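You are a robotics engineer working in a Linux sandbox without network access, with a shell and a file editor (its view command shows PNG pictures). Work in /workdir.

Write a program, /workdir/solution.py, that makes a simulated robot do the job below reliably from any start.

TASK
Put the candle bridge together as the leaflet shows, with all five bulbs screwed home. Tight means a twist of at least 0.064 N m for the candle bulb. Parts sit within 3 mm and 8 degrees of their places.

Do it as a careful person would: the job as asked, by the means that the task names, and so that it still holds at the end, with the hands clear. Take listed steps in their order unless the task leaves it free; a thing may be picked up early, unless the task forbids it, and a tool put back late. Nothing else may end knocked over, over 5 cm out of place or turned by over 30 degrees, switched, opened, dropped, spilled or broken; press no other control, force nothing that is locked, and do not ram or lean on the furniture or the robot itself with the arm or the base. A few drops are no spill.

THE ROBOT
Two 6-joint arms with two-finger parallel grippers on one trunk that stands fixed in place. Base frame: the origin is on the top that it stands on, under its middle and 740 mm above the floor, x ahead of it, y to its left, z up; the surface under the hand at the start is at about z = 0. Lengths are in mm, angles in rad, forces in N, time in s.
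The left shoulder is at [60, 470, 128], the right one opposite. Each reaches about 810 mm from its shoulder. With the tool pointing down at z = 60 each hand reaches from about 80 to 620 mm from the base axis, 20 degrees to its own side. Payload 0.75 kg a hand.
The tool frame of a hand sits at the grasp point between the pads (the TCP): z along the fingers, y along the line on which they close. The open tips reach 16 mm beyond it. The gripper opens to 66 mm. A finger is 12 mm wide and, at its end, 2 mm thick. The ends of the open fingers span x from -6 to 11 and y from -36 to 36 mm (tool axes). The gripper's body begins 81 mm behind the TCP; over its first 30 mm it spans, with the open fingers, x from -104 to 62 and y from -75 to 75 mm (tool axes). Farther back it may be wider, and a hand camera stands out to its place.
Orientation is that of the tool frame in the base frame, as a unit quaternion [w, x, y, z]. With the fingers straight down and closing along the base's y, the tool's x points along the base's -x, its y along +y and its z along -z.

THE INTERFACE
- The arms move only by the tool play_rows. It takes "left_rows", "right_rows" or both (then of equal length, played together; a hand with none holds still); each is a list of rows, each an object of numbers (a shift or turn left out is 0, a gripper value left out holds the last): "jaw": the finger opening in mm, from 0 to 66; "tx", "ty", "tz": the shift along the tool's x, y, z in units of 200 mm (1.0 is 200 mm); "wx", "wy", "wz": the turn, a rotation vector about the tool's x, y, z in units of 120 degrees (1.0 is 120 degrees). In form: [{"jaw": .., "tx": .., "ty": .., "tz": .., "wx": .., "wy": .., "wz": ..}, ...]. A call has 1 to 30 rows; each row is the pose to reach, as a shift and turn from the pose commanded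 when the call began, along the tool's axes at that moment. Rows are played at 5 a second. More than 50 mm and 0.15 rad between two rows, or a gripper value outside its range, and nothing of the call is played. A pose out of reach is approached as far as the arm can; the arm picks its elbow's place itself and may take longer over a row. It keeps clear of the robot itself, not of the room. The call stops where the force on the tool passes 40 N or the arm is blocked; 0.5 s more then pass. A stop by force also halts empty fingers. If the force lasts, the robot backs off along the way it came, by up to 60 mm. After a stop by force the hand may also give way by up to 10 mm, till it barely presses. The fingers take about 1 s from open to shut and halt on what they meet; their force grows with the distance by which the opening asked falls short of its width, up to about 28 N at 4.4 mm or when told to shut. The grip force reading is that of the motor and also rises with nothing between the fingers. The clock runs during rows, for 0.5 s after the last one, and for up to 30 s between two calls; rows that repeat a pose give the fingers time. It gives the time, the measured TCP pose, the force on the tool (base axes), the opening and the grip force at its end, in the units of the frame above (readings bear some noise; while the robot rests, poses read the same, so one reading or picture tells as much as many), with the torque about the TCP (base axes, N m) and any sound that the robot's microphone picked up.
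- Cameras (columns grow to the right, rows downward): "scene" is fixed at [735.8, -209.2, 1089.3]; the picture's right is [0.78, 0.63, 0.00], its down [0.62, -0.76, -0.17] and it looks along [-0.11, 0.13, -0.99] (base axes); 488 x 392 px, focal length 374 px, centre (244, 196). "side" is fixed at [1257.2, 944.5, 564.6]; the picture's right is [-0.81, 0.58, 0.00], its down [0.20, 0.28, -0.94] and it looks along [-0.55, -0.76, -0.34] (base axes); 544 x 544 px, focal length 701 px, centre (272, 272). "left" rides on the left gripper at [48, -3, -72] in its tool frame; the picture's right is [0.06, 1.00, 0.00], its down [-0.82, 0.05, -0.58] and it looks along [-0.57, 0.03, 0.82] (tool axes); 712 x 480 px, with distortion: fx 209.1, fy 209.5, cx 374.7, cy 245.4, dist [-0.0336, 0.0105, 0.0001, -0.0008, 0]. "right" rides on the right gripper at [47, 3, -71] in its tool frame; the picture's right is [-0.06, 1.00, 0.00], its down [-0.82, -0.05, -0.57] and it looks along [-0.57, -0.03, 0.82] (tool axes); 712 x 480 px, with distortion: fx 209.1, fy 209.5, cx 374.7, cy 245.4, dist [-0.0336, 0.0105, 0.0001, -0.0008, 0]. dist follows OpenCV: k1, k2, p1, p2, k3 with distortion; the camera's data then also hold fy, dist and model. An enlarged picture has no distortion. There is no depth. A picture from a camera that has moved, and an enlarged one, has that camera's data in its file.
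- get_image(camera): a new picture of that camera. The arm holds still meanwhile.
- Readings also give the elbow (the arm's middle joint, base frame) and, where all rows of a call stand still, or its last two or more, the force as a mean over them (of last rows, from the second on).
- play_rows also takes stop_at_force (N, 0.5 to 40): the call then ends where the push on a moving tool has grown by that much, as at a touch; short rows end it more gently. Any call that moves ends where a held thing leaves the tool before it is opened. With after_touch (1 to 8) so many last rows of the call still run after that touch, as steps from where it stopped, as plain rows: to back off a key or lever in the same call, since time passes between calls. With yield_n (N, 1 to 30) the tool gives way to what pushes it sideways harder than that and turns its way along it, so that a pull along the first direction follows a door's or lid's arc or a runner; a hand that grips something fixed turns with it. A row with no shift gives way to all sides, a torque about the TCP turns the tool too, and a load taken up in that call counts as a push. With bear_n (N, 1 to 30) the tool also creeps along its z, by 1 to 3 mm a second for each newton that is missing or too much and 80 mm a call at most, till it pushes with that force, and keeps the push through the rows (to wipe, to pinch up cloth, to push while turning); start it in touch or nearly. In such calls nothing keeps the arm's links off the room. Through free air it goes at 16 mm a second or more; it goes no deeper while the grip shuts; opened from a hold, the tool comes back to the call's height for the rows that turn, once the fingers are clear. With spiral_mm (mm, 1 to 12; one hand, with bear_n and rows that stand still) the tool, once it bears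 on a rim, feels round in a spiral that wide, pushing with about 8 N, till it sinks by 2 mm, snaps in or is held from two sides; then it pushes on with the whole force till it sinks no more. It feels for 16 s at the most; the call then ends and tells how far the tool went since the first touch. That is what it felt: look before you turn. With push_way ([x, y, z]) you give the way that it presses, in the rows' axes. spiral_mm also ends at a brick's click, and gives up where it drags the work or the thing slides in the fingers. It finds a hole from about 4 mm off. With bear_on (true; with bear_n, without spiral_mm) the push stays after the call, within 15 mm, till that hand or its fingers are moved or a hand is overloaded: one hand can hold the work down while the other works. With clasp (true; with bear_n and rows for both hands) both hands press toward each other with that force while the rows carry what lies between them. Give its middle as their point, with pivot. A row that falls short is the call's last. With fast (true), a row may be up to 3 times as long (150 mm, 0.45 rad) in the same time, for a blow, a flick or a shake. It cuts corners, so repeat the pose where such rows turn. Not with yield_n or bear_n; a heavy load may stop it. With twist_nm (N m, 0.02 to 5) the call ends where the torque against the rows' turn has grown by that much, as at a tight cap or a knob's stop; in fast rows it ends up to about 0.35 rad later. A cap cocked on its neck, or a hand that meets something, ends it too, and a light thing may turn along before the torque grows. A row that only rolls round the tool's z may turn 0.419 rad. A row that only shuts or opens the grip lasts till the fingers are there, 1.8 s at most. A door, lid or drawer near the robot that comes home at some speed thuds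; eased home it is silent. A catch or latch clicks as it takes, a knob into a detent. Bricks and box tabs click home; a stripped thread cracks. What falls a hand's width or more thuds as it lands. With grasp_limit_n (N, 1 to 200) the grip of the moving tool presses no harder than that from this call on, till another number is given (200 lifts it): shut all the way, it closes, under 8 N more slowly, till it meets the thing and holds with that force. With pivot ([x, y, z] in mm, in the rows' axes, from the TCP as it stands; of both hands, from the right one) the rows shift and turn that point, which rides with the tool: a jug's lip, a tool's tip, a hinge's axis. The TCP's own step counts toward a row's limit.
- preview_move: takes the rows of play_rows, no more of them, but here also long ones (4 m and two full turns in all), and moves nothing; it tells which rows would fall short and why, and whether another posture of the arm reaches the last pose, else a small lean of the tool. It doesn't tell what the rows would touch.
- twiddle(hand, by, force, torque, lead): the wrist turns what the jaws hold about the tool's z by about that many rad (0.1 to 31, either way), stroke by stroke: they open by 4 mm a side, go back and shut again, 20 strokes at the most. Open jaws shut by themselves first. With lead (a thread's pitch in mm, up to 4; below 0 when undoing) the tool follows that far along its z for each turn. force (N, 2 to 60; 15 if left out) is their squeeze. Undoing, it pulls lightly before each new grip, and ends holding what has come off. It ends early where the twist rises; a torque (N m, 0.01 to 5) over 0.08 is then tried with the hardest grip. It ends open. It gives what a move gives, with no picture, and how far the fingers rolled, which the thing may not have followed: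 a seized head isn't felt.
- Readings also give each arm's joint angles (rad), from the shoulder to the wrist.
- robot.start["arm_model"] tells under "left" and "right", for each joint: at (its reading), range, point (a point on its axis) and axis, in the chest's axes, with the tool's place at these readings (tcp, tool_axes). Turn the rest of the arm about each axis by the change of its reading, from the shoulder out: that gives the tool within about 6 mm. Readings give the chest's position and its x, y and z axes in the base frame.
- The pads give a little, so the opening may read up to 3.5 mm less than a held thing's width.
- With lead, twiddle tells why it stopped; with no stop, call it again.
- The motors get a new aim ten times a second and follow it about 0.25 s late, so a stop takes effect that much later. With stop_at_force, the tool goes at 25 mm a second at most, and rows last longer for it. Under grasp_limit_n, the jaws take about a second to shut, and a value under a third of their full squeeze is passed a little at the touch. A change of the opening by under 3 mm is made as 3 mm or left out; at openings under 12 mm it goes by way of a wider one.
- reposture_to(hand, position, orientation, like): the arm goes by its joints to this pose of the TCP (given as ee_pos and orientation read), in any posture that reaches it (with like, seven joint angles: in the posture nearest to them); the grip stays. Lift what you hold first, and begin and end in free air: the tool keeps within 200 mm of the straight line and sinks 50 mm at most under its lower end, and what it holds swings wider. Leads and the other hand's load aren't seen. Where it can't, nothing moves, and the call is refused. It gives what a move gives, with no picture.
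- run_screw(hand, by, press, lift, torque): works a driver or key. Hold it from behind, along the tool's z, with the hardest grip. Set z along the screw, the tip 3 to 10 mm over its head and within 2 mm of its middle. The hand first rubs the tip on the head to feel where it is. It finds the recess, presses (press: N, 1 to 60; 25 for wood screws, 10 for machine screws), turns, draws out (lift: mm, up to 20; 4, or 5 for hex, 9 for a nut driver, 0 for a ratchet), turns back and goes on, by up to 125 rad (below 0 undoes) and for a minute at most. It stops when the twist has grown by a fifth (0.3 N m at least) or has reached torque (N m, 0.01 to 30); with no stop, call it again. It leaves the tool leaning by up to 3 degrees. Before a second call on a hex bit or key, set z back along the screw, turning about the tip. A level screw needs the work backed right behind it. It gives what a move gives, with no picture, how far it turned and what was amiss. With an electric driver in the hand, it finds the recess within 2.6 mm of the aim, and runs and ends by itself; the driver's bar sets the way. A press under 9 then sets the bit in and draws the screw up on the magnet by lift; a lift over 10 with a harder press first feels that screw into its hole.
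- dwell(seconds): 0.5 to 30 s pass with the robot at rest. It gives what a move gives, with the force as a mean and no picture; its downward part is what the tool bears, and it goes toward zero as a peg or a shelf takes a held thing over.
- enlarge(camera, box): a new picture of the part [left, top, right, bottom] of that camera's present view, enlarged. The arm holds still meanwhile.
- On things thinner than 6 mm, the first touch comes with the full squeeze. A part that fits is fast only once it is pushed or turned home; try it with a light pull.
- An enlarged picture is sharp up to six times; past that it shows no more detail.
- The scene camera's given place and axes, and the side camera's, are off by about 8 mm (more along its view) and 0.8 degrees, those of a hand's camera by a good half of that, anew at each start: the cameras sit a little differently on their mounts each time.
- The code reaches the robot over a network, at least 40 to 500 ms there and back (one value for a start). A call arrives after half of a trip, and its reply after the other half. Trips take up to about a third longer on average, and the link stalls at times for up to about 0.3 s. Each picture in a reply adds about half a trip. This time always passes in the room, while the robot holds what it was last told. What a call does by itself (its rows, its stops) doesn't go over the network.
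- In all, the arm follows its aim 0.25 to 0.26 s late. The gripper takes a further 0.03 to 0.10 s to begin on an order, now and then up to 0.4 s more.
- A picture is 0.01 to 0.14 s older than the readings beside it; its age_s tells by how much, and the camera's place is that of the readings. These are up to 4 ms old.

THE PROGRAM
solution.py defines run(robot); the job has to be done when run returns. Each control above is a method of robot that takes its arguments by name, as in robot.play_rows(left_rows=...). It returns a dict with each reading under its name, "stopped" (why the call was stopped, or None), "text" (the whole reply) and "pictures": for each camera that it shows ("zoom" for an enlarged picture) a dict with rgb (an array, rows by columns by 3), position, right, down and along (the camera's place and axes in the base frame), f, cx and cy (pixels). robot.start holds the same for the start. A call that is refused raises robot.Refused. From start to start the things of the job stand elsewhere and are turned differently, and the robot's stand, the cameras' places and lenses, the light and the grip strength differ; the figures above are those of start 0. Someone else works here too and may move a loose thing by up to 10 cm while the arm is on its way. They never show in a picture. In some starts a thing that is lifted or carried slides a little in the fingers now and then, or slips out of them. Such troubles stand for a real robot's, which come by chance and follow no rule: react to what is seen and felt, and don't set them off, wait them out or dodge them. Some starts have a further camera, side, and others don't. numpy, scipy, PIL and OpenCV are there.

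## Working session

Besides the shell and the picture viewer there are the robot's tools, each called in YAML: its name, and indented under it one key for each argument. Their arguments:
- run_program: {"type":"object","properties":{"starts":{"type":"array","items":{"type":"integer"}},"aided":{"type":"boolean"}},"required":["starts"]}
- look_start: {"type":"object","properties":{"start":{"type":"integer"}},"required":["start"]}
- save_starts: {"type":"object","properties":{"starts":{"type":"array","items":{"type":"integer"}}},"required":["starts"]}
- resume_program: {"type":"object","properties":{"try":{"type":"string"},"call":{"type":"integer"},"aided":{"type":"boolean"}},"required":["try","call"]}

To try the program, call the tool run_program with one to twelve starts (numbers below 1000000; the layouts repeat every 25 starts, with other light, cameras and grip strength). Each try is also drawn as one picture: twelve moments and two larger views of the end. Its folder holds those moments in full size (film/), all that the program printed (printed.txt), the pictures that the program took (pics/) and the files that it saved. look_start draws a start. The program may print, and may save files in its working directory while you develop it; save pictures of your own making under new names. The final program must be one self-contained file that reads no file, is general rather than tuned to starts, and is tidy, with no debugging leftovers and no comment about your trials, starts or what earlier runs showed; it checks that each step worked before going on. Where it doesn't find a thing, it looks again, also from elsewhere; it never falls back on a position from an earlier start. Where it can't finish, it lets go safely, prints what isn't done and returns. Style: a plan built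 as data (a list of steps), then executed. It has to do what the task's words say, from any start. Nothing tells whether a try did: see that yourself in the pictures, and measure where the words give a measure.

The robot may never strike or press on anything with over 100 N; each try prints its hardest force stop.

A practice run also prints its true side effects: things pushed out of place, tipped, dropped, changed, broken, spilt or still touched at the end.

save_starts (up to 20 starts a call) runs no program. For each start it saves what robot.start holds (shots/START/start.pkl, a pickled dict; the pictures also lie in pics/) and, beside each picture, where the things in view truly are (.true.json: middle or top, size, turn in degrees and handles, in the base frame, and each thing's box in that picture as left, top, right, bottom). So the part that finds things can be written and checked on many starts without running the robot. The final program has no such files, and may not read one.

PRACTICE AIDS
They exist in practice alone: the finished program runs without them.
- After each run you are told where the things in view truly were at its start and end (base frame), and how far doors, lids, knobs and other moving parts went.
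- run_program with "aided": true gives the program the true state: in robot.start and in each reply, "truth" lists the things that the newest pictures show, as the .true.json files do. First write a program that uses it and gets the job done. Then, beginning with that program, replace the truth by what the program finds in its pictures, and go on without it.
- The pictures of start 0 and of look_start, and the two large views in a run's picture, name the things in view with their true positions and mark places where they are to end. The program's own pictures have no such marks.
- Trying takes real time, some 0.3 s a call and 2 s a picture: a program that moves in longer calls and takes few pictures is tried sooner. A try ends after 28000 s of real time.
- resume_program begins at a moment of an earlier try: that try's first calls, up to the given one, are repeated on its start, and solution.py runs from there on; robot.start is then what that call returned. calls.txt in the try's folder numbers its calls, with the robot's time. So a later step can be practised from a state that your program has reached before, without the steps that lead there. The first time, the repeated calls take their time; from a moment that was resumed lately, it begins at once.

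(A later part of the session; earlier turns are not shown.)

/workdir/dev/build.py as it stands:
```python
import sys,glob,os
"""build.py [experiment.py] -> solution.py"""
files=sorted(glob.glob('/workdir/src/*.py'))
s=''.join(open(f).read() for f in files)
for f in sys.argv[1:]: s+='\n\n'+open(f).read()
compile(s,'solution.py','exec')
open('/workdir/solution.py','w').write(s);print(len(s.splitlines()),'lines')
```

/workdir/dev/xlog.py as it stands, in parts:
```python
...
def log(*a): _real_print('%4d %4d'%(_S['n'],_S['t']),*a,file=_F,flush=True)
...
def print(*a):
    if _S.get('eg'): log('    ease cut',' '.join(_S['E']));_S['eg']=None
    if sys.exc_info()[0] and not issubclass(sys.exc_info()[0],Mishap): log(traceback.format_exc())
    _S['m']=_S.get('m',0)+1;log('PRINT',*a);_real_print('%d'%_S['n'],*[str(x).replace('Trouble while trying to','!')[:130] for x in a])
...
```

View /workdir/runs/048_start506/film.png

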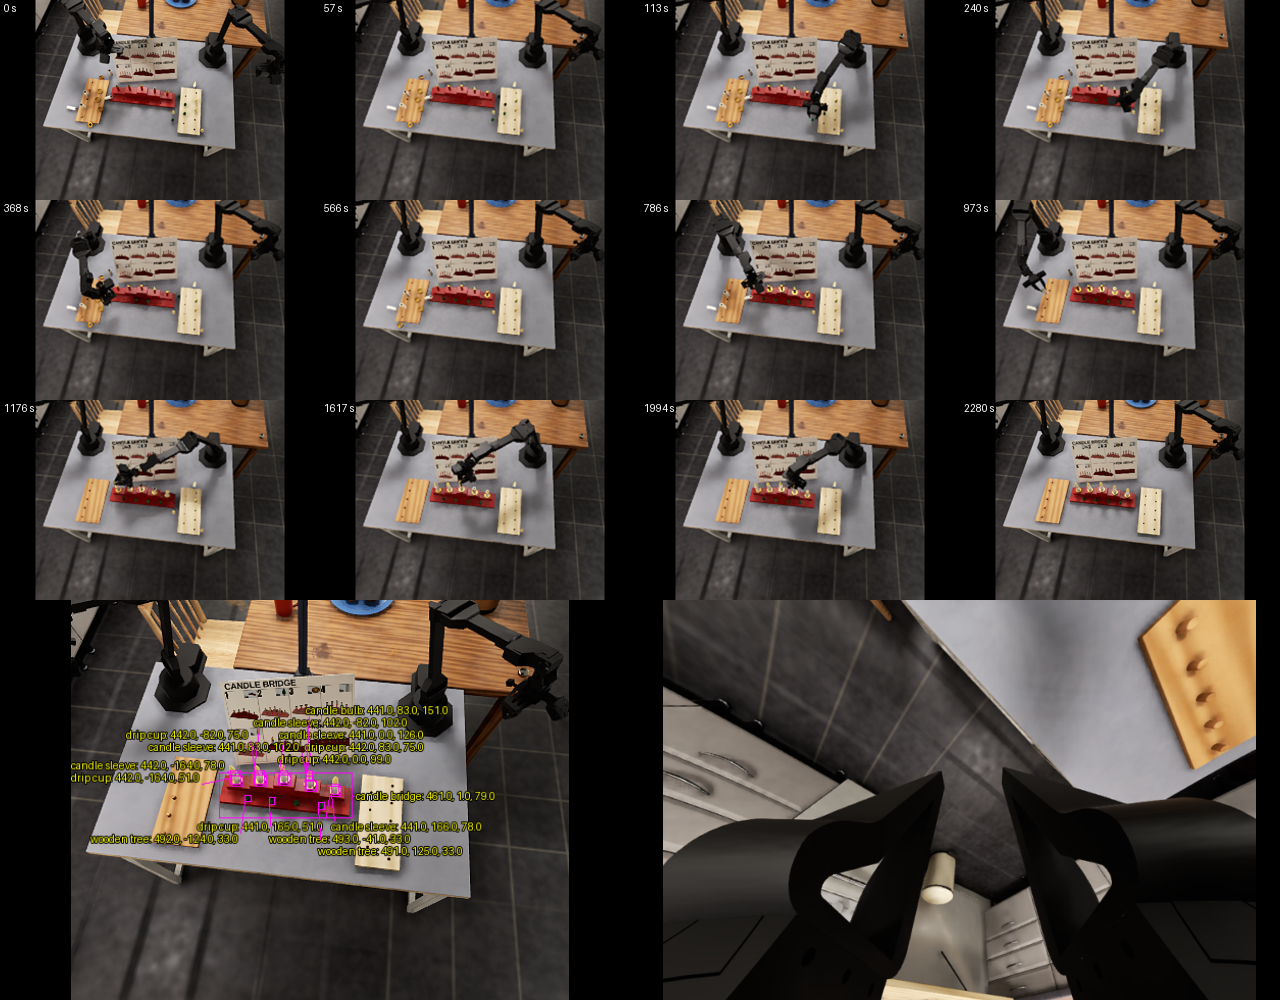

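```bash
cd /workdir/dev; cat > fin2.py <<'E'
import glob,sys,re
for run in sorted(glob.glob('/workdir/runs/%s_*'%sys.argv[1])):
    out={};seat=None
    for l in open(run+'/log.txt'):
        w=l.split()
        if len(w)<3: continue
        if w[2]=='SCREW': seat=' '.join(w[3:]);out.setdefault(seat,[])
        if w[2]=='turned': out[seat].append((float(w[3]),w[4]=='True'))
    print(run[-3:],' | '.join('%.1f (%s)'%(sum(a for a,_ in v),' '.join('%.1f%s'%(a,'*'*s) for a,s in v[-3:])) for v in out.values()))
E
python3 fin2.py 048; cd ../src; cat a_geom.py c_vision.py e_scene.py f_parts.py | grep -nE '#|"""' | cut -c1-150 | head -130
```

```text
500 18.8 (5.7 1.5* 0.1*) | 19.1 (5.7 1.9* 0.1*) | 19.6 (2.3* 0.6* 0.1*) | 19.4 (3.4* 4.6* 0.0*) | 19.2 (5.7 1.8* 0.3*)
505 19.3 (5.7 2.1* 0.1*) | 18.8 (5.7 1.4* 0.1*) | 19.6 (2.2* 0.8* 0.1*) | 18.9 (5.7 1.7* 0.1*) | 19.4 (5.8 1.9* 0.2*)
506 19.0 (5.7 1.7* 0.1*) | 22.9 (4.3* 1.2* 0.1*) | 19.2 (2.2 0.5* 0.3*) | 19.0 (5.7 1.7* 0.1*) | 21.6 (1.8* 2.2* 0.2*)
509 18.6 (5.7 1.4* 0.1*) | 19.8 (5.7 2.6* 0.1*) | 18.6 (2.5 1.1* 0.0*) | 19.0 (2.5 1.4* 0.0*) | 19.0 (5.7 1.8* 0.1*)
512 18.7 (5.7 1.5* 0.1*) | 19.2 (5.7 2.1* 0.0*) | 18.6 (2.3 1.9* 0.6*) | 19.6 (5.7 1.9* 0.5*) | 18.8 (5.7 1.5* 0.1*)
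513 19.4 (5.7 2.2* 0.1*) | 18.7 (5.7 1.4* 0.1*) | 18.7 (2.2 0.8* 0.1*) | 19.9 (5.7 2.5* 0.2*) | 19.0 (5.7 1.8* 0.1*)
516 19.2 (5.7 1.8* 0.2*) | 19.5 (3.0 1.5* 0.0*) | 19.3 (2.1 0.2* 0.3*) | 19.0 (3.0 0.9* 0.1*) | 19.1 (5.7 1.9* 0.1*)
517 19.2 (5.8 1.7* 0.1*) | 19.1 (2.7 2.7* 0.1*) | 19.0 (2.3 0.6* 0.0*) | 19.4 (5.8 2.0* 0.1*) | 19.1 (5.7 1.6* 0.4*)
518 19.4 (5.7 1.9* 0.4*) | 19.2 (5.7 2.0* 0.1*) | 19.2 (2.2 1.2* 0.2*) | 20.4 (1.5* 1.7* 0.1*) | 19.4 (5.7 2.1* 0.1*)
519 18.8 (5.7 1.6* 0.1*) | 22.5 (5.8 4.9* 0.2*) | 18.9 (2.3 0.3* 0.2*) | 19.2 (5.7 1.9* 0.2*) | 18.9 (5.7 1.7* 0.1*)
522 19.4 (5.7 2.1* 0.1*) | 19.4 (5.8 1.9* 0.1*) | 19.1 (2.2 1.2* 0.0*) | 19.3 (5.7 2.1* 0.0*) | 19.3 (5.7 2.1* 0.0*)
524 18.8 (5.7 1.5* 0.1*) | 18.6 (5.7 1.4* 0.1*) | 19.9 (2.6 0.0* 0.0*) | 19.1 (4.5 1.0* 0.2*) | 19.0 (5.7 1.6* 0.2*)
1:"""Puts the candle bridge together in the leaflet's order: trees, drip cups, sleeves, and bulbs screwed home.
6:"""
18:# Lengths are in mm and angles in rad; a pose is a 4 x 4 matrix.
23:# ---------------------------------------------------------------- geometry
47:    """Turns about the k-th axis, for one angle or an array of them."""
83:    """T shifted by twist[:3] and turned by twist[3:] about a point (its own origin if none)."""
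95:    """Poses at p whose z is the axis and whose x points towards a direction as nearly as it can."""
102:    """The least rotation vector that takes direction a to direction b."""
106:# ---------------------------------------------------------------- shapes
112:    """A box between two corners; its bevelled edges may each show SLACK off their places."""
135:        """Points on the edges that face the eye: place, tangent, a direction off the body, paint."""
155:    """A turned body; the profile runs anticlockwise in (radius, height): (r, h, paint to the next, crease)."""
206:        """Points on the silhouette and the creases: place, tangent, a direction off the body, paint."""
233:        """Points spread evenly over the surface: place, normal, paint."""
247:    """The mouth of a hole in a level face."""
269:    """The convex hull of some points."""
288:    """Solids are (shape, pose) pairs."""
313:# ---------------------------------------------------------------- pictures and edge fitting
320:    """For white-balanced colours: how well each one suits each paint, from 0 to 1."""
336:    """Edge strength from 0 to 1 for eight directions of the normal."""
356:    """A picture without distortion, with the pose of its camera (x right, y down, z along)."""
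369:        """The part of the view between two corners, shrunk."""
379:        """The part of the view that shows a ball about a point, with pixels no finer than so many mm."""
407:        """How the picture of each point moves as the point does: N x 2 x 3."""
420:        """Edge strength in eight directions, and paint likeness, on a picture shrunk by a whole number."""
440:    """Factors that make the table top, the commonest greyish thing in the workplace, plain grey."""
456:    """Which points of some curves to keep so that none counts twice where the curves run together in a picture."""
463:    """The edges of some solids that a view shows, as points with normals in the picture."""
493:        """How each point moves in the picture with a twist of the solids about a point: N x 2 x 6."""
497:        """How far each point moves across its edge in the picture as each edge takes up its slack: N x edges."""
502:        """How well the outline lies on edges, for each of some guesses (guesses x N x 2 shifts in pixels)."""
513:        """Edge candidates along each normal: their offsets in pixels and their worth (0 where there is none)."""
535:    """A twist (about a point) that lays solids onto their edges, with its covariance.
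537:    Of count edge points in sight, a share was found; least is that share for the worst-supported direction."""
551:    """Twist directions scaled by their uncertainty, as columns; each argument is one number or three."""
557:    """The best twist within the spread, by a coarse-to-fine random search."""
582:    """Fit solids, as one rigid body, to a view; spread holds the uncertain twists as columns."""
612:# ---------------------------------------------------------------- finding the bridge, the boards and the leaflet
618:    """The scene camera's view, with enlarged tiles wherever it shows the workplace."""
631:    """The level pose, within a reach about a point, at which a flat face best covers what the likeness map marks."""
660:    """A corner and its two neighbours on the broad upper face of a block."""
679:    """Poses of the bridge, the boards and the leaflet; the camera's height and tilt can be put right by the bridge."""
709:    """How far ahead the table top ends, going out from a place on it."""
716:# ---------------------------------------------------------------- finding the loose parts
718:# Colours are binned by log(red / green), log(blue / green) and log(green).
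721:# Each paint's shades from dark to light in those terms, and how far it strays from them.
752:    """The height and the kind of the surface over each millimetre of the table, with the fixtures alone."""
772:        """Where falling rays first meet the surface, and its kind there."""
782:    """Points on a shape's outline and on its face as seen from each angle to its axis, from its middle."""
808:        """The height of the middle when the shape is let down onto the terrain without turning."""
817:    """A part: T is its pose, with z along its axis; spot is the place on the bridge that it is in, if any."""
837:        """The twists about its middle, as columns, by which it may be off; in a wide socket it can lean."""
847:        """One picture tells depth poorly: a part that seems slightly sunk is drawn towards the eye until it rests."""
869:    """For each pixel of a view, how much its colour and its edges speak for a part rather than for what is known."""
927:        """For parts at some poses: the stencil's points in the picture, their heights, their layers and weights."""
943:        """The evidence for a part at each of some poses, and the most that it could be."""
951:        """For parts at some poses, the shift in the picture that suits each best, and the rough evidence there."""
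970:        """The part of a kind that best suits what is seen about a point of the terrain: standing, lying or leaning.
972:        A guess is a shift in x and y, a tilt, a bearing and the level that the part rests on."""
1030:        """Whether most of a part would be in sight."""
1038:        """A part that is known but for a small shift; its score so far tells how likely it is."""
1044:        """The parts within a radius, the plainest first; each one takes its evidence away from the others."""
```

```bash
cd /workdir/dev; python3 build.py; python3 lint.py; cp ../solution.py ../solution_v10_plain.py; head -22 ../solution.py; grep -nE "open\(|pickle|truth|print\(" ../solution.py; awk 'length>120' ../solution.py | wc -l
```

```text
2691 lines
unused arg hides eye
unused arg outline eye
"""Puts the candle bridge together in the leaflet's order: trees, drip cups, sleeves, and bulbs screwed home.

The scene camera finds the things roughly. Each arm learns the errors of its readings from views of the bridge, and
its own camera then guides every grip and every fitting. The plan at the end of this file is a list of steps, each
with a test of whether it is done; the first step that is not done is the one that is worked on.
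"""
import itertools
from collections import Counter, namedtuple

import cv2
import numpy as np
from scipy.ndimage import gaussian_filter
from scipy.spatial import ConvexHull
from scipy.spatial.transform import Rotation

cv2.setNumThreads(1)

# Lengths are in mm and angles in rad; a pose is a 4 x 4 matrix.
UP = np.array([0.0, 0.0, 1.0])
DEG = np.pi / 180


2256:                    print(f'A {kind} does not seem to sit well, and other parts are on top of it.')
2681:            print(f'Trouble while trying to {step.words}: {mishap}')
2691:        print('Not done:', step.words)
0
```

run_program:
  starts: [601,602,603,604,607,608,610,611,614,615,620,621]

```text
start 601: the program ran to its end; ended at 2183 s after 1405 calls; force stops 0; side effects: none; picture: runs/049_start601/film.png
truly, at the start (base frame, mm): candle bridge middle [460.0, -14.0, 79.0], turned 87.0 degrees; drip cup middle [630.0, -425.0, 13.0], turned 22.0 degrees; candle sleeve middle [392.0, -465.0, 10.0], turned 2.0 degrees; drip cup middle [577.0, -319.0, 18.0], turned 169.0 degrees; candle sleeve middle [579.0, -375.0, 42.0], turned 90.0 degrees; drip cup middle [515.0, -300.0, 18.0], turned 90.0 degrees; candle sleeve middle [492.0, -393.0, 42.0], turned -121.0 degrees; drip cup middle [455.0, -277.0, 18.0], turned 110.0 degrees; candle sleeve middle [451.0, -375.0, 42.0], turned 90.0 degrees; drip cup middle [318.0, -244.0, 6.0], turned 104.0 degrees; candle sleeve middle [369.0, -354.0, 42.0], turned -163.0 degrees; wooden tree middle [583.0, 209.0, 24.0], turned 26.0 degrees; wooden tree middle [518.0, 246.0, 24.0], turned 65.0 degrees; wooden tree middle [483.0, 290.0, 32.0], turned 90.0 degrees; wooden tree middle [419.0, 290.0, 32.0], turned 90.0 degrees; candle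 bulb middle [591.0, 406.0, 28.0], turned -166.0 degrees
truly, at the end (base frame, mm): candle bridge middle [464.0, 3.0, 79.0], turned 88.0 degrees; drip cup middle [450.0, 169.0, 51.0], turned -170.0 degrees; candle sleeve middle [451.0, 169.0, 78.0], turned -126.0 degrees; drip cup middle [447.0, 87.0, 75.0], turned -121.0 degrees; candle sleeve middle [447.0, 87.0, 102.0], turned -138.0 degrees; drip cup middle [441.0, -78.0, 75.0], turned 116.0 degrees; candle sleeve middle [444.0, 4.0, 126.0], turned -136.0 degrees; drip cup middle [444.0, 4.0, 99.0], turned 44.0 degrees; candle sleeve middle [438.0, -161.0, 78.0], turned 114.0 degrees; drip cup middle [438.0, -161.0, 51.0], turned 150.0 degrees; candle sleeve middle [441.0, -78.0, 102.0], turned -136.0 degrees; wooden tree middle [496.0, 43.0, 33.0], turned 8.0 degrees; wooden tree middle [500.0, 126.0, 33.0], turned -149.0 degrees; wooden tree middle [493.0, -40.0, 33.0], turned 125.0 degrees; wooden tree middle [490.0, -124.0, 33.0], turned 137.0 degrees; candle bulb middle [450.0, 168.0, 127.0], turned -123.0 degrees
Trouble while trying to screw bulb 5 home: the bridge is not where it was

start 602: the program ran to its end; ended at 2081 s after 1332 calls; force stops 0; side effects: none; picture: runs/049_start602/film.png
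truly, at the start (base frame, mm): candle bridge middle [464.0, -81.0, 79.0], turned 91.0 degrees; drip cup middle [663.0, -350.0, 15.0], turned 67.0 degrees; candle sleeve middle [433.0, -504.0, 42.0], turned -160.0 degrees; drip cup middle [567.0, -415.0, 18.0], turned 111.0 degrees; candle sleeve middle [579.0, -475.0, 42.0], turned 90.0 degrees; drip cup middle [523.0, -357.0, 18.0], turned 85.0 degrees; candle sleeve middle [539.0, -493.0, 42.0], turned -126.0 degrees; drip cup middle [451.0, -400.0, 18.0], turned 90.0 degrees; candle sleeve middle [421.0, -455.0, 42.0], turned -113.0 degrees; drip cup middle [343.0, -333.0, 6.0], turned -168.0 degrees; candle sleeve middle [331.0, -465.0, 30.0], turned -100.0 degrees; wooden tree middle [611.0, 190.0, 32.0], turned 90.0 degrees; wooden tree middle [601.0, 115.0, 24.0], turned -70.0 degrees; wooden tree middle [483.0, 190.0, 32.0], turned 90.0 degrees; wooden tree middle [419.0, 190.0, 32.0], turned 90.0 degrees; candle bulb middle [482.0, 334.0, 9.0], turned 161.0 degrees
truly, at the end (base frame, mm): candle bridge middle [461.0, -83.0, 79.0], turned 91.0 degrees; drip cup middle [437.0, 82.0, 51.0], turned 66.0 degrees; candle sleeve middle [441.0, -83.0, 126.0], turned -100.0 degrees; drip cup middle [439.0, -1.0, 75.0], turned 176.0 degrees; candle sleeve middle [437.0, 82.0, 78.0], turned -125.0 degrees; drip cup middle [441.0, -83.0, 99.0], turned 114.0 degrees; candle sleeve middle [439.0, 0.0, 102.0], turned -42.0 degrees; drip cup middle [445.0, -248.0, 51.0], turned 105.0 degrees; candle sleeve middle [443.0, -165.0, 102.0], turned -75.0 degrees; drip cup middle [443.0, -165.0, 75.0], turned -114.0 degrees; candle sleeve middle [445.0, -248.0, 78.0], turned -69.0 degrees; wooden tree middle [491.0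, -40.0, 33.0], turned 115.0 degrees; wooden tree middle [493.0, -123.0, 33.0], turned -31.0 degrees; wooden tree middle [495.0, -207.0, 33.0], turned 139.0 degrees; wooden tree middle [489.0, 43.0, 33.0], turned 55.0 degrees; candle bulb middle [443.0, -165.0, 151.0], turned 86.0 degrees

start 603: the program ran to its end; ended at 1875 s after 1196 calls; force stops 0; side effects: none; picture: runs/049_start603/film.png
truly, at the start (base frame, mm): candle bridge middle [429.0, 9.0, 79.0], turned 95.0 degrees; drip cup middle [676.0, -430.0, 12.0], turned 79.0 degrees; candle sleeve middle [628.0, -262.0, 42.0], turned 139.0 degrees; drip cup middle [579.0, -300.0, 18.0], turned 90.0 degrees; candle sleeve middle [571.0, -358.0, 42.0], turned -76.0 degrees; drip cup middle [515.0, -300.0, 18.0], turned 90.0 degrees; candle sleeve middle [408.0, -386.0, 42.0], turned 134.0 degrees; drip cup middle [441.0, -321.0, 18.0], turned -113.0 degrees; candle sleeve middle [520.0, -219.0, 10.0], turned 1.0 degrees; drip cup middle [311.0, -287.0, 6.0], turned 76.0 degrees; candle sleeve middle [315.0, -349.0, 30.0], turned -179.0 degrees; wooden tree middle [596.0, 215.0, 24.0], turned -16.0 degrees; wooden tree middle [538.0, 218.0, 24.0], turned 137.0 degrees; wooden tree middle [483.0, 290.0, 32.0], turned 90.0 degrees; wooden tree middle [419.0, 290.0, 32.0], turned 90.0 degrees; candle bulb middle [685.0, 311.0, 28.0], turned 103.0 degrees
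truly, at the end (base frame, mm): candle bridge middle [431.0, 11.0, 79.0], turned 95.0 degrees; drip cup middle [396.0, 173.0, 51.0], turned 138.0 degrees; candle sleeve middle [396.0, 173.0, 78.0], turned 147.0 degrees; drip cup middle [404.0, 91.0, 75.0], turned -174.0 degrees; candle sleeve middle [404.0, 91.0, 102.0], turned -128.0 degrees; drip cup middle [411.0, 9.0, 99.0], turned 121.0 degrees; candle sleeve middle [410.0, 9.0, 126.0], turned 144.0 degrees; drip cup middle [418.0, -73.0, 75.0], turned -84.0 degrees; candle sleeve middle [425.0, -155.0, 78.0], turned -135.0 degrees; drip cup middle [426.0, -155.0, 51.0], turned 35.0 degrees; candle sleeve middle [419.0, -74.0, 102.0], turned -159.0 degrees; wooden tree middle [465.0, -29.0, 33.0], turned -40.0 degrees; wooden tree middle [458.0, 55.0, 33.0], turned 122.0 degrees; wooden tree middle [473.0, -111.0, 33.0], turned 130.0 degrees; wooden tree middle [450.0, 138.0, 33.0], turned 124.0 degrees; candle bulb middle [396.0, 173.0, 127.0], turned 50.0 degrees

start 604: the program ran to its end; ended at 2498 s after 1422 calls; force stops 0; side effects: none; picture: runs/049_start604/film.png
truly, at the start (base frame, mm): candle bridge middle [432.0, -86.0, 79.0], turned 90.0 degrees; drip cup middle [690.0, -463.0, 12.0], turned -83.0 degrees; candle sleeve middle [636.0, -411.0, 42.0], turned -91.0 degrees; drip cup middle [579.0, -400.0, 18.0], turned 90.0 degrees; candle sleeve middle [574.0, -332.0, 30.0], turned -177.0 degrees; drip cup middle [523.0, -359.0, 18.0], turned 160.0 degrees; candle sleeve middle [539.0, -493.0, 42.0], turned 174.0 degrees; drip cup middle [451.0, -400.0, 18.0], turned 90.0 degrees; candle sleeve middle [453.0, -327.0, 23.0], turned 158.0 degrees; drip cup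 middle [313.0, -396.0, 6.0], turned -120.0 degrees; candle sleeve middle [365.0, -324.0, 10.0], turned 5.0 degrees; wooden tree middle [605.0, 203.0, 32.0], turned 88.0 degrees; wooden tree middle [565.0, 111.0, 24.0], turned -93.0 degrees; wooden tree middle [541.0, 144.0, 24.0], turned -6.0 degrees; wooden tree middle [413.0, 208.0, 32.0], turned 88.0 degrees; candle bulb middle [628.0, 112.0, 9.0], turned -4.0 degrees
truly, at the end (base frame, mm): candle bridge middle [434.0, -85.0, 79.0], turned 90.0 degrees; drip cup middle [413.0, 80.0, 51.0], turned 1.0 degrees; candle sleeve middle [413.0, 80.0, 78.0], turned -71.0 degrees; drip cup middle [414.0, -3.0, 75.0], turned 134.0 degrees; candle sleeve middle [414.0, -2.0, 102.0], turned -138.0 degrees; drip cup middle [415.0, -85.0, 99.0], turned -167.0 degrees; candle sleeve middle [415.0, -85.0, 126.0], turned -135.0 degrees; drip cup middle [416.0, -250.0, 51.0], turned 79.0 degrees; candle sleeve middle [415.0, -167.0, 102.0], turned -171.0 degrees; drip cup middle [416.0, -168.0, 75.0], turned -97.0 degrees; candle sleeve middle [416.0, -250.0, 78.0], turned -72.0 degrees; wooden tree middle [466.0, -209.0, 33.0], turned -173.0 degrees; wooden tree middle [465.0, -42.0, 33.0], turned -131.0 degrees; wooden tree middle [465.0, -126.0, 33.0], turned 69.0 degrees; wooden tree middle [464.0, 40.0, 33.0], turned 55.0 degrees; candle bulb middle [413.0, 80.0, 127.0], turned 42.0 degrees
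Trouble while trying to put a tree in place 1: the tree does not go in

start 607: the program ran to its end; ended at 2297 s after 1274 calls; force stops 0; side effects: none; picture: runs/049_start607/film.png
truly, at the start (base frame, mm): candle bridge middle [457.0, -106.0, 79.0], turned 92.0 degrees; drip cup middle [673.0, -417.0, 18.0], turned 8.0 degrees; candle sleeve middle [635.0, -500.0, 42.0], turned -73.0 degrees; drip cup middle [575.0, -359.0, 18.0], turned -158.0 degrees; candle sleeve middle [579.0, -475.0, 42.0], turned 90.0 degrees; drip cup middle [515.0, -400.0, 18.0], turned 90.0 degrees; candle sleeve middle [405.0, -490.0, 42.0], turned 55.0 degrees; drip cup middle [461.0, -383.0, 18.0], turned 179.0 degrees; candle sleeve middle [443.0, -448.0, 42.0], turned 39.0 degrees; drip cup middle [316.0, -376.0, 6.0], turned -68.0 degrees; candle sleeve middle [335.0, -470.0, 30.0], turned -78.0 degrees; wooden tree middle [599.0, 124.0, 24.0], turned 113.0 degrees; wooden tree middle [547.0, 209.0, 32.0], turned 89.0 degrees; wooden tree middle [546.0, 106.0, 24.0], turned 139.0 degrees; wooden tree middle [419.0, 211.0, 32.0], turned 89.0 degrees; candle bulb middle [682.0, 164.0, 28.0], turned -132.0 degrees
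truly, at the end (base frame, mm): candle bridge middle [453.0, -103.0, 79.0], turned 93.0 degrees; drip cup middle [423.0, 61.0, 51.0], turned 80.0 degrees; candle sleeve middle [424.0, 60.0, 78.0], turned -74.0 degrees; drip cup middle [442.0, -268.0, 51.0], turned -147.0 degrees; candle sleeve middle [428.0, -21.0, 102.0], turned 144.0 degrees; drip cup middle [432.0, -103.0, 99.0], turned 141.0 degrees; candle sleeve middle [432.0, -103.0, 126.0], turned 101.0 degrees; drip cup middle [428.0, -22.0, 75.0], turned -108.0 degrees; candle sleeve middle [438.0, -186.0, 102.0], turned 70.0 degrees; drip cup middle [437.0, -186.0, 75.0], turned -49.0 degrees; candle sleeve middle [441.0, -268.0, 78.0], turned -47.0 degrees; wooden tree middle [481.0, -59.0, 33.0], turned 161.0 degrees; wooden tree middle [491.0, -226.0, 33.0], turned 167.0 degrees; wooden tree middle [486.0, -143.0, 33.0], turned -160.0 degrees; wooden tree middle [476.0, 24.0, 33.0], turned -90.0 degrees; candle bulb middle [433.0, -104.0, 175.0], turned -159.0 degrees

start 608: the program ran to its end; ended at 2112 s after 1330 calls; force stops 0; side effects: none; picture: runs/049_start608/film.png
truly, at the start (base frame, mm): candle bridge middle [460.0, 0.0, 79.0], turned 90.0 degrees; drip cup middle [659.0, -261.0, 18.0], turned 159.0 degrees; candle sleeve middle [724.0, -399.0, 10.0], turned 84.0 degrees; drip cup middle [593.0, -320.0, 18.0], turned -163.0 degrees; candle sleeve middle [579.0, -375.0, 42.0], turned 90.0 degrees; drip cup middle [515.0, -300.0, 18.0], turned 90.0 degrees; candle sleeve middle [401.0, -301.0, 42.0], turned -85.0 degrees; drip cup middle [451.0, -300.0, 18.0], turned 90.0 degrees; candle sleeve middle [508.0, -233.0, 29.0], turned -147.0 degrees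; drip cup middle [346.0, -297.0, 13.0], turned -23.0 degrees; candle sleeve middle [302.0, -349.0, 30.0], turned 89.0 degrees; wooden tree middle [598.0, 214.0, 24.0], turned 64.0 degrees; wooden tree middle [547.0, 305.0, 32.0], turned 90.0 degrees; wooden tree middle [483.0, 305.0, 32.0], turned 90.0 degrees; wooden tree middle [553.0, 241.0, 24.0], turned 119.0 degrees; candle bulb middle [653.0, 258.0, 28.0], turned 87.0 degrees
truly, at the end (base frame, mm): candle bridge middle [457.0, -3.0, 79.0], turned 89.0 degrees; drip cup middle [439.0, 162.0, 51.0], turned 158.0 degrees; candle sleeve middle [438.0, 80.0, 102.0], turned -52.0 degrees; drip cup middle [435.0, -167.0, 51.0], turned -177.0 degrees; candle sleeve middle [439.0, 162.0, 78.0], turned 58.0 degrees; drip cup middle [436.0, -85.0, 75.0], turned 84.0 degrees; candle sleeve middle [437.0, -2.0, 126.0], turned -167.0 degrees; drip cup middle [438.0, 79.0, 75.0], turned 44.0 degrees; candle sleeve middle [436.0, -167.0, 78.0], turned -69.0 degrees; drip cup middle [437.0, -3.0, 99.0], turned -141.0 degrees; candle sleeve middle [436.0, -85.0, 102.0], turned 83.0 degrees; wooden tree middle [487.0, -45.0, 33.0], turned 115.0 degrees; wooden tree middle [486.0, -128.0, 33.0], turned 157.0 degrees; wooden tree middle [489.0, 122.0, 33.0], turned 116.0 degrees; wooden tree middle [488.0, 39.0, 33.0], turned 83.0 degrees; candle bulb middle [438.0, 163.0, 127.0], turned 148.0 degrees

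start 610: the program ran to its end; ended at 1948 s after 1212 calls; force stops 0; side effects: none; picture: runs/049_start610/film.png
truly, at the start (base frame, mm): candle bridge middle [410.0, -50.0, 79.0], turned 90.0 degrees; drip cup middle [607.0, -375.0, 18.0], turned 61.0 degrees; candle sleeve middle [614.0, -440.0, 42.0], turned 50.0 degrees; drip cup middle [529.0, -350.0, 18.0], turned 90.0 degrees; candle sleeve middle [529.0, -425.0, 42.0], turned 90.0 degrees; drip cup middle [470.0, -323.0, 18.0], turned -45.0 degrees; candle sleeve middle [462.0, -398.0, 42.0], turned 169.0 degrees; drip cup middle [409.0, -374.0, 18.0], turned -67.0 degrees; candle sleeve middle [385.0, -279.0, 28.0], turned 154.0 degrees; drip cup middle [347.0, -370.0, 18.0], turned -104.0 degrees; candle sleeve middle [257.0, -380.0, 10.0], turned -99.0 degrees; wooden tree middle [552.0, 273.0, 32.0], turned 93.0 degrees; wooden tree middle [488.0, 270.0, 32.0], turned 93.0 degrees; wooden tree middle [497.0, 160.0, 24.0], turned -79.0 degrees; wooden tree middle [360.0, 263.0, 32.0], turned 93.0 degrees; candle bulb middle [613.0, 231.0, 28.0], turned 3.0 degrees
truly, at the end (base frame, mm): candle bridge middle [408.0, -54.0, 79.0], turned 90.0 degrees; drip cup middle [387.0, 110.0, 51.0], turned 134.0 degrees; candle sleeve middle [386.0, 111.0, 78.0], turned 177.0 degrees; drip cup middle [387.0, -55.0, 99.0], turned 129.0 degrees; candle sleeve middle [387.0, 28.0, 102.0], turned 164.0 degrees; drip cup middle [387.0, 28.0, 75.0], turned -5.0 degrees; candle sleeve middle [388.0, -54.0, 126.0], turned -149.0 degrees; drip cup middle [390.0, -219.0, 51.0], turned -41.0 degrees; candle sleeve middle [388.0, -137.0, 102.0], turned 10.0 degrees; drip cup middle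 [388.0, -137.0, 75.0], turned -78.0 degrees; candle sleeve middle [389.0, -219.0, 78.0], turned 13.0 degrees; wooden tree middle [440.0, -179.0, 33.0], turned 130.0 degrees; wooden tree middle [439.0, -12.0, 33.0], turned -104.0 degrees; wooden tree middle [439.0, -96.0, 33.0], turned -2.0 degrees; wooden tree middle [437.0, 71.0, 33.0], turned 135.0 degrees; candle bulb middle [389.0, -219.0, 127.0], turned -15.0 degrees

start 611: the program ran to its end; ended at 2017 s after 1233 calls; force stops 0; side effects: none; picture: runs/049_start611/film.png
truly, at the start (base frame, mm): candle bridge middle [388.0, -62.0, 79.0], turned 88.0 degrees; drip cup middle [629.0, -341.0, 15.0], turned 124.0 degrees; candle sleeve middle [610.0, -454.0, 42.0], turned -60.0 degrees; drip cup middle [529.0, -350.0, 18.0], turned 90.0 degrees; candle sleeve middle [529.0, -425.0, 42.0], turned 90.0 degrees; drip cup middle [465.0, -350.0, 18.0], turned 90.0 degrees; candle sleeve middle [486.0, -416.0, 42.0], turned 130.0 degrees; drip cup middle [395.0, -384.0, 18.0], turned 107.0 degrees; candle sleeve middle [448.0, -411.0, 42.0], turned 95.0 degrees; drip cup middle [267.0, -316.0, 6.0], turned -87.0 degrees; candle sleeve middle [333.0, -323.0, 42.0], turned 65.0 degrees; wooden tree middle [418.0, 181.0, 9.0], turned 1.0 degrees; wooden tree middle [519.0, 166.0, 24.0], turned 8.0 degrees; wooden tree middle [480.0, 170.0, 24.0], turned -152.0 degrees; wooden tree middle [369.0, 240.0, 32.0], turned 90.0 degrees; candle bulb middle [355.0, 381.0, 9.0], turned 8.0 degrees
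truly, at the end (base frame, mm): candle bridge middle [389.0, -62.0, 79.0], turned 88.0 degrees; drip cup middle [364.0, -226.0, 51.0], turned -112.0 degrees; candle sleeve middle [373.0, 104.0, 78.0], turned 66.0 degrees; drip cup middle [373.0, 103.0, 51.0], turned 170.0 degrees; candle sleeve middle [369.0, -62.0, 126.0], turned 134.0 degrees; drip cup middle [372.0, 21.0, 75.0], turned 165.0 degrees; candle sleeve middle [371.0, 21.0, 102.0], turned 180.0 degrees; drip cup middle [367.0, -144.0, 75.0], turned -174.0 degrees; candle sleeve middle [367.0, -144.0, 102.0], turned 132.0 degrees; drip cup middle [369.0, -62.0, 99.0], turned -66.0 degrees; candle sleeve middle [364.0, -226.0, 78.0], turned 77.0 degrees; wooden tree middle [424.0, 62.0, 33.0], turned -49.0 degrees; wooden tree middle [419.0, -104.0, 33.0], turned 84.0 degrees; wooden tree middle [421.0, -21.0, 33.0], turned -137.0 degrees; wooden tree middle [416.0, -187.0, 33.0], turned 139.0 degrees; candle bulb middle [366.0, -144.0, 151.0], turned 104.0 degrees

start 614: the program ran to its end; ended at 2059 s after 1337 calls; force stops 0; side effects: none; picture: runs/049_start614/film.png
truly, at the start (base frame, mm): candle bridge middle [460.0, 0.0, 79.0], turned 90.0 degrees; drip cup middle [643.0, -300.0, 18.0], turned 90.0 degrees; candle sleeve middle [657.0, -351.0, 42.0], turned 150.0 degrees; drip cup middle [579.0, -300.0, 18.0], turned 90.0 degrees; candle sleeve middle [579.0, -375.0, 42.0], turned 90.0 degrees; drip cup middle [564.0, -241.0, 12.0], turned 17.0 degrees; candle sleeve middle [456.0, -320.0, 42.0], turned -113.0 degrees; drip cup middle [450.0, -251.0, 16.0], turned 9.0 degrees; candle sleeve middle [462.0, -361.0, 42.0], turned 76.0 degrees; drip cup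 middle [342.0, -242.0, 6.0], turned 4.0 degrees; candle sleeve middle [309.0, -317.0, 30.0], turned -157.0 degrees; wooden tree middle [611.0, 290.0, 32.0], turned 90.0 degrees; wooden tree middle [467.0, 235.0, 16.0], turned -8.0 degrees; wooden tree middle [545.0, 160.0, 9.0], turned -28.0 degrees; wooden tree middle [419.0, 290.0, 32.0], turned 90.0 degrees; candle bulb middle [624.0, 242.0, 28.0], turned 176.0 degrees
truly, at the end (base frame, mm): candle bridge middle [464.0, -2.0, 79.0], turned 90.0 degrees; drip cup middle [445.0, -167.0, 51.0], turned 151.0 degrees; candle sleeve middle [444.0, 81.0, 102.0], turned 155.0 degrees; drip cup middle [444.0, 163.0, 51.0], turned 141.0 degrees; candle sleeve middle [444.0, 163.0, 78.0], turned 79.0 degrees; drip cup middle [444.0, -2.0, 99.0], turned -19.0 degrees; candle sleeve middle [444.0, -84.0, 102.0], turned -87.0 degrees; drip cup middle [444.0, 80.0, 75.0], turned -1.0 degrees; candle sleeve middle [444.0, -2.0, 126.0], turned 85.0 degrees; drip cup middle [444.0, -85.0, 75.0], turned 64.0 degrees; candle sleeve middle [445.0, -167.0, 78.0], turned -137.0 degrees; wooden tree middle [495.0, -44.0, 33.0], turned 155.0 degrees; wooden tree middle [495.0, -127.0, 33.0], turned 68.0 degrees; wooden tree middle [494.0, 123.0, 33.0], turned 173.0 degrees; wooden tree middle [495.0, 40.0, 33.0], turned 141.0 degrees; candle bulb middle [444.0, 80.0, 151.0], turned -140.0 degrees
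Trouble while trying to put a tree in place 1: the left arm was stopped: stopped in row 4 (left hand): the held thing left the tool; the commanded pose is now the measured one
Trouble while trying to screw bulb 4 home: the fingers missed the bulb

start 615: the program ran to its end; ended at 1369 s after 954 calls; force stops 0; side effects: none; picture: runs/049_start615/film.png
truly, at the start (base frame, mm): candle bridge middle [441.0, 0.0, 79.0], turned 89.0 degrees; drip cup middle [441.0, -401.0, 18.0], turned -88.0 degrees; candle sleeve middle [670.0, -375.0, 42.0], turned 167.0 degrees; drip cup middle [579.0, -247.0, 13.0], turned -151.0 degrees; candle sleeve middle [589.0, -355.0, 42.0], turned -110.0 degrees; drip cup middle [517.0, -303.0, 18.0], turned 90.0 degrees; candle sleeve middle [379.0, -394.0, 42.0], turned 106.0 degrees; drip cup middle [417.0, -305.0, 18.0], turned -159.0 degrees; candle sleeve middle [463.0, -234.0, 28.0], turned 29.0 degrees; drip cup middle [324.0, -302.0, 6.0], turned 117.0 degrees; candle sleeve middle [353.0, -232.0, 30.0], turned 90.0 degrees; wooden tree middle [537.0, 226.0, 24.0], turned 147.0 degrees; wooden tree middle [547.0, 290.0, 32.0], turned 90.0 degrees; wooden tree middle [483.0, 290.0, 32.0], turned 90.0 degrees; wooden tree middle [419.0, 290.0, 32.0], turned 90.0 degrees; candle bulb middle [535.0, 407.0, 28.0], turned -120.0 degrees
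truly, at the end (base frame, mm): candle bridge middle [441.0, 0.0, 79.0], turned 89.0 degrees; drip cup middle [423.0, 83.0, 75.0], turned 42.0 degrees; candle sleeve middle [425.0, 166.0, 78.0], turned -85.0 degrees; drip cup middle [425.0, 166.0, 51.0], turned -124.0 degrees; candle sleeve middle [424.0, 83.0, 102.0], turned 14.0 degrees; drip cup middle [422.0, 0.0, 99.0], turned 125.0 degrees; candle sleeve middle [379.0, -394.0, 42.0], turned 106.0 degrees; drip cup middle [419.0, -164.0, 51.0], turned -142.0 degrees; candle sleeve middle [420.0, -81.0, 102.0], turned 108.0 degrees; drip cup middle [420.0, -82.0, 75.0], turned 133.0 degrees; candle sleeve middle [422.0, 0.0, 126.0], turned 143.0 degrees; wooden tree middle [472.0, -43.0, 33.0], turned 168.0 degrees; wooden tree middle [474.0, 42.0, 33.0], turned 84.0 degrees; wooden tree middle [470.0, -125.0, 33.0], turned 170.0 degrees; wooden tree middle [475.0, 124.0, 33.0], turned 28.0 degrees; candle bulb middle [535.0, 407.0, 28.0], turned -120.0 degrees
Not done: put a sleeve in place 1
Not done: check the sleeves
Not done: put a bulb in place 1
Not done: screw bulb 1 home
Not done: put a bulb in place 2
Not done: screw bulb 2 home
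Not done: put a bulb in place 3
Not done: screw bulb 3 home
Not done: put a bulb in place 4
Not done: screw bulb 4 home
Not done: put a bulb in place 5
Not done: screw bulb 5 home
Not done: check the bulbs
Not done: look the finished bridge over

start 620: the program ran to its end; ended at 2049 s after 1335 calls; force stops 0; side effects: none; picture: runs/049_start620/film.png
truly, at the start (base frame, mm): candle bridge middle [460.0, 0.0, 79.0], turned 90.0 degrees; drip cup middle [657.0, -336.0, 18.0], turned 2.0 degrees; candle sleeve middle [695.0, -446.0, 10.0], turned -127.0 degrees; drip cup middle [579.0, -300.0, 18.0], turned 90.0 degrees; candle sleeve middle [579.0, -375.0, 42.0], turned 90.0 degrees; drip cup middle [494.0, -250.0, 15.0], turned -179.0 degrees; candle sleeve middle [405.0, -301.0, 42.0], turned -121.0 degrees; drip cup middle [499.0, -311.0, 18.0], turned 29.0 degrees; candle sleeve middle [487.0, -372.0, 42.0], turned -162.0 degrees; drip cup middle [319.0, -308.0, 6.0], turned -157.0 degrees; candle sleeve middle [387.0, -375.0, 42.0], turned 90.0 degrees; wooden tree middle [499.0, 234.0, 16.0], turned 118.0 degrees; wooden tree middle [547.0, 290.0, 32.0], turned 90.0 degrees; wooden tree middle [542.0, 217.0, 24.0], turned -20.0 degrees; wooden tree middle [419.0, 290.0, 32.0], turned 90.0 degrees; candle bulb middle [610.0, 450.0, 9.0], turned 178.0 degrees
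truly, at the end (base frame, mm): candle bridge middle [465.0, 1.0, 79.0], turned 90.0 degrees; drip cup middle [446.0, -165.0, 51.0], turned 74.0 degrees; candle sleeve middle [446.0, -164.0, 78.0], turned 127.0 degrees; drip cup middle [445.0, 0.0, 99.0], turned 124.0 degrees; candle sleeve middle [444.0, 165.0, 78.0], turned 71.0 degrees; drip cup middle [445.0, 83.0, 75.0], turned 163.0 degrees; candle sleeve middle [444.0, 1.0, 126.0], turned -56.0 degrees; drip cup middle [444.0, 166.0, 51.0], turned 47.0 degrees; candle sleeve middle [445.0, 83.0, 102.0], turned 103.0 degrees; drip cup middle [446.0, -82.0, 75.0], turned -143.0 degrees; candle sleeve middle [446.0, -82.0, 102.0], turned 118.0 degrees; wooden tree middle [495.0, 43.0, 33.0], turned 93.0 degrees; wooden tree middle [496.0, -41.0, 33.0], turned 124.0 degrees; wooden tree middle [496.0, -125.0, 33.0], turned 37.0 degrees; wooden tree middle [495.0, 126.0, 33.0], turned 115.0 degrees; candle bulb middle [444.0, 166.0, 127.0], turned -21.0 degrees
Trouble while trying to put a bulb in place 5: a bulb is not where it was

start 621: the program ran to its end; ended at 2063 s after 1315 calls; force stops 0; side effects: none; picture: runs/049_start621/film.png
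truly, at the start (base frame, mm): candle bridge middle [457.0, -2.0, 79.0], turned 90.0 degrees; drip cup middle [673.0, -265.0, 18.0], turned -162.0 degrees; candle sleeve middle [638.0, -447.0, 10.0], turned -177.0 degrees; drip cup middle [589.0, -296.0, 18.0], turned 90.0 degrees; candle sleeve middle [588.0, -371.0, 42.0], turned 90.0 degrees; drip cup middle [515.0, -320.0, 18.0], turned 130.0 degrees; candle sleeve middle [554.0, -235.0, 30.0], turned 153.0 degrees; drip cup middle [438.0, -318.0, 18.0], turned -76.0 degrees; candle sleeve middle [476.0, -259.0, 42.0], turned -82.0 degrees; drip cup middle [372.0, -317.0, 18.0], turned 97.0 degrees; candle sleeve middle [335.0, -372.0, 30.0], turned -4.0 degrees; wooden tree middle [520.0, 217.0, 9.0], turned -163.0 degrees; wooden tree middle [422.0, 247.0, 24.0], turned 152.0 degrees; wooden tree middle [612.0, 208.0, 24.0], turned 72.0 degrees; wooden tree middle [432.0, 310.0, 32.0], turned 86.0 degrees; candle bulb middle [655.0, 458.0, 9.0], turned -166.0 degrees
truly, at the end (base frame, mm): candle bridge middle [454.0, -3.0, 79.0], turned 91.0 degrees; drip cup middle [438.0, -169.0, 51.0], turned -137.0 degrees; candle sleeve middle [438.0, -168.0, 78.0], turned -10.0 degrees; drip cup middle [436.0, -86.0, 75.0], turned 142.0 degrees; candle sleeve middle [432.0, 161.0, 78.0], turned 50.0 degrees; drip cup middle [432.0, 161.0, 51.0], turned -166.0 degrees; candle sleeve middle [433.0, 79.0, 102.0], turned 103.0 degrees; drip cup middle [435.0, -4.0, 99.0], turned -55.0 degrees; candle sleeve middle [435.0, -3.0, 126.0], turned -80.0 degrees; drip cup middle [433.0, 79.0, 75.0], turned 171.0 degrees; candle sleeve middle [436.0, -86.0, 102.0], turned 1.0 degrees; wooden tree middle [483.0, 122.0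, 33.0], turned 133.0 degrees; wooden tree middle [484.0, 40.0, 33.0], turned 143.0 degrees; wooden tree middle [486.0, -45.0, 33.0], turned 112.0 degrees; wooden tree middle [488.0, -127.0, 33.0], turned 50.0 degrees; candle bulb middle [431.0, 161.0, 127.0], turned -106.0 degrees
```

```bash
cd /workdir/runs; grep -l "missed the bulb" */printed.txt; cd 049_start615; tail -n 130 calls.txt | awk '{printf "%s:%d:%s ", $1,$2,substr($4,1,4)}'; echo; ls pics | sort -n | tail -n 50 | tr '\n' ' '
```

```text
032_start113/printed.txt
034_start206/printed.txt
048_start506/printed.txt
049_start614/printed.txt
825:1208:play 826:1210:play 827:1211:play 828:1212:play 829:1213:play 830:1214:play 831:1215:play 832:1217:play 833:1217:enla 834:1222:play 835:1223:enla 836:1225:play 837:1225:enla 838:1227:play 839:1227:enla 840:1229:play 841:1230:enla 842:1232:play 843:1232:enla 844:1234:play 845:1234:enla 846:1237:play 847:1237:enla 848:1239:play 849:1239:enla 850:1241:play 851:1242:enla 852:1244:play 853:1244:enla 854:1246:play 855:1246:enla 856:1248:play 857:1249:enla 858:1251:play 859:1251:enla 860:1253:play 861:1253:enla 862:1256:play 863:1256:enla 864:1258:play 865:1258:enla 866:1260:play 867:1261:enla 868:1263:play 869:1263:enla 870:1265:play 871:1265:enla 872:1268:play 873:1268:enla 874:1270:play 875:1270:enla 876:1272:play 877:1273:enla 878:1275:play 879:1275:enla 880:1277:play 881:1277:enla 882:1280:play 883:1280:enla 884:1282:play 885:1282:enla 886:1284:play 887:1285:enla 888:1287:play 889:1287:enla 890:1289:play 891:1289:enla 892:1291:play 893:1292:enla 894:1294:play 895:1294:enla 896:1296:play 897:1296:enla 898:1299:play 899:1299:enla 900:1301:play 901:1301:enla 902:1303:play 903:1304:enla 904:1306:play 905:1306:enla 906:1308:play 907:1308:enla 908:1310:play 909:1311:enla 910:1313:play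 911:1313:enla 912:1315:play 913:1315:enla 914:1318:play 915:1318:enla 916:1320:play 917:1320:enla 918:1322:play 919:1323:enla 920:1325:play 921:1325:enla 922:1327:play 923:1327:enla 924:1329:play 925:1330:enla 926:1332:play 927:1332:enla 928:1334:play 929:1335:enla 930:1337:play 931:1337:enla 932:1339:play 933:1339:enla 934:1342:play 935:1342:enla 936:1344:play 937:1344:enla 938:1347:play 939:1347:enla 940:1349:play 941:1349:enla 942:1351:play 943:1352:enla 944:1354:play 945:1354:enla 946:1356:play 947:1357:enla 948:1359:play 949:1359:enla 950:1361:play 951:1361:enla 952:1363:play 953:1364:enla 954:1369:play 
962_zoom.json 962_zoom.png 964_zoom.json 964_zoom.png 966_zoom.json 966_zoom.png 968_zoom.json 968_zoom.png 970_zoom.json 970_zoom.png 972_zoom.json 972_zoom.png 974_zoom.json 974_zoom.png 976_zoom.json 976_zoom.png 978_zoom.json 978_zoom.png 980_zoom.json 980_zoom.png 982_zoom.json 982_zoom.png 984_zoom.json 984_zoom.png 986_zoom.json 986_zoom.png 988_zoom.json 988_zoom.png 990_zoom.json 990_zoom.png 992_zoom.json 992_zoom.png 994_zoom.json 994_zoom.png 996_zoom.json 996_zoom.png 998_zoom.json 998_zoom.png 1000_zoom.json 1000_zoom.png 1002_zoom.json 1002_zoom.png 1004_zoom.json 1004_zoom.png 1006_zoom.json 1006_zoom.png 1008_zoom.json 1008_zoom.png 1011_zoom.json 1011_zoom.png 
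```

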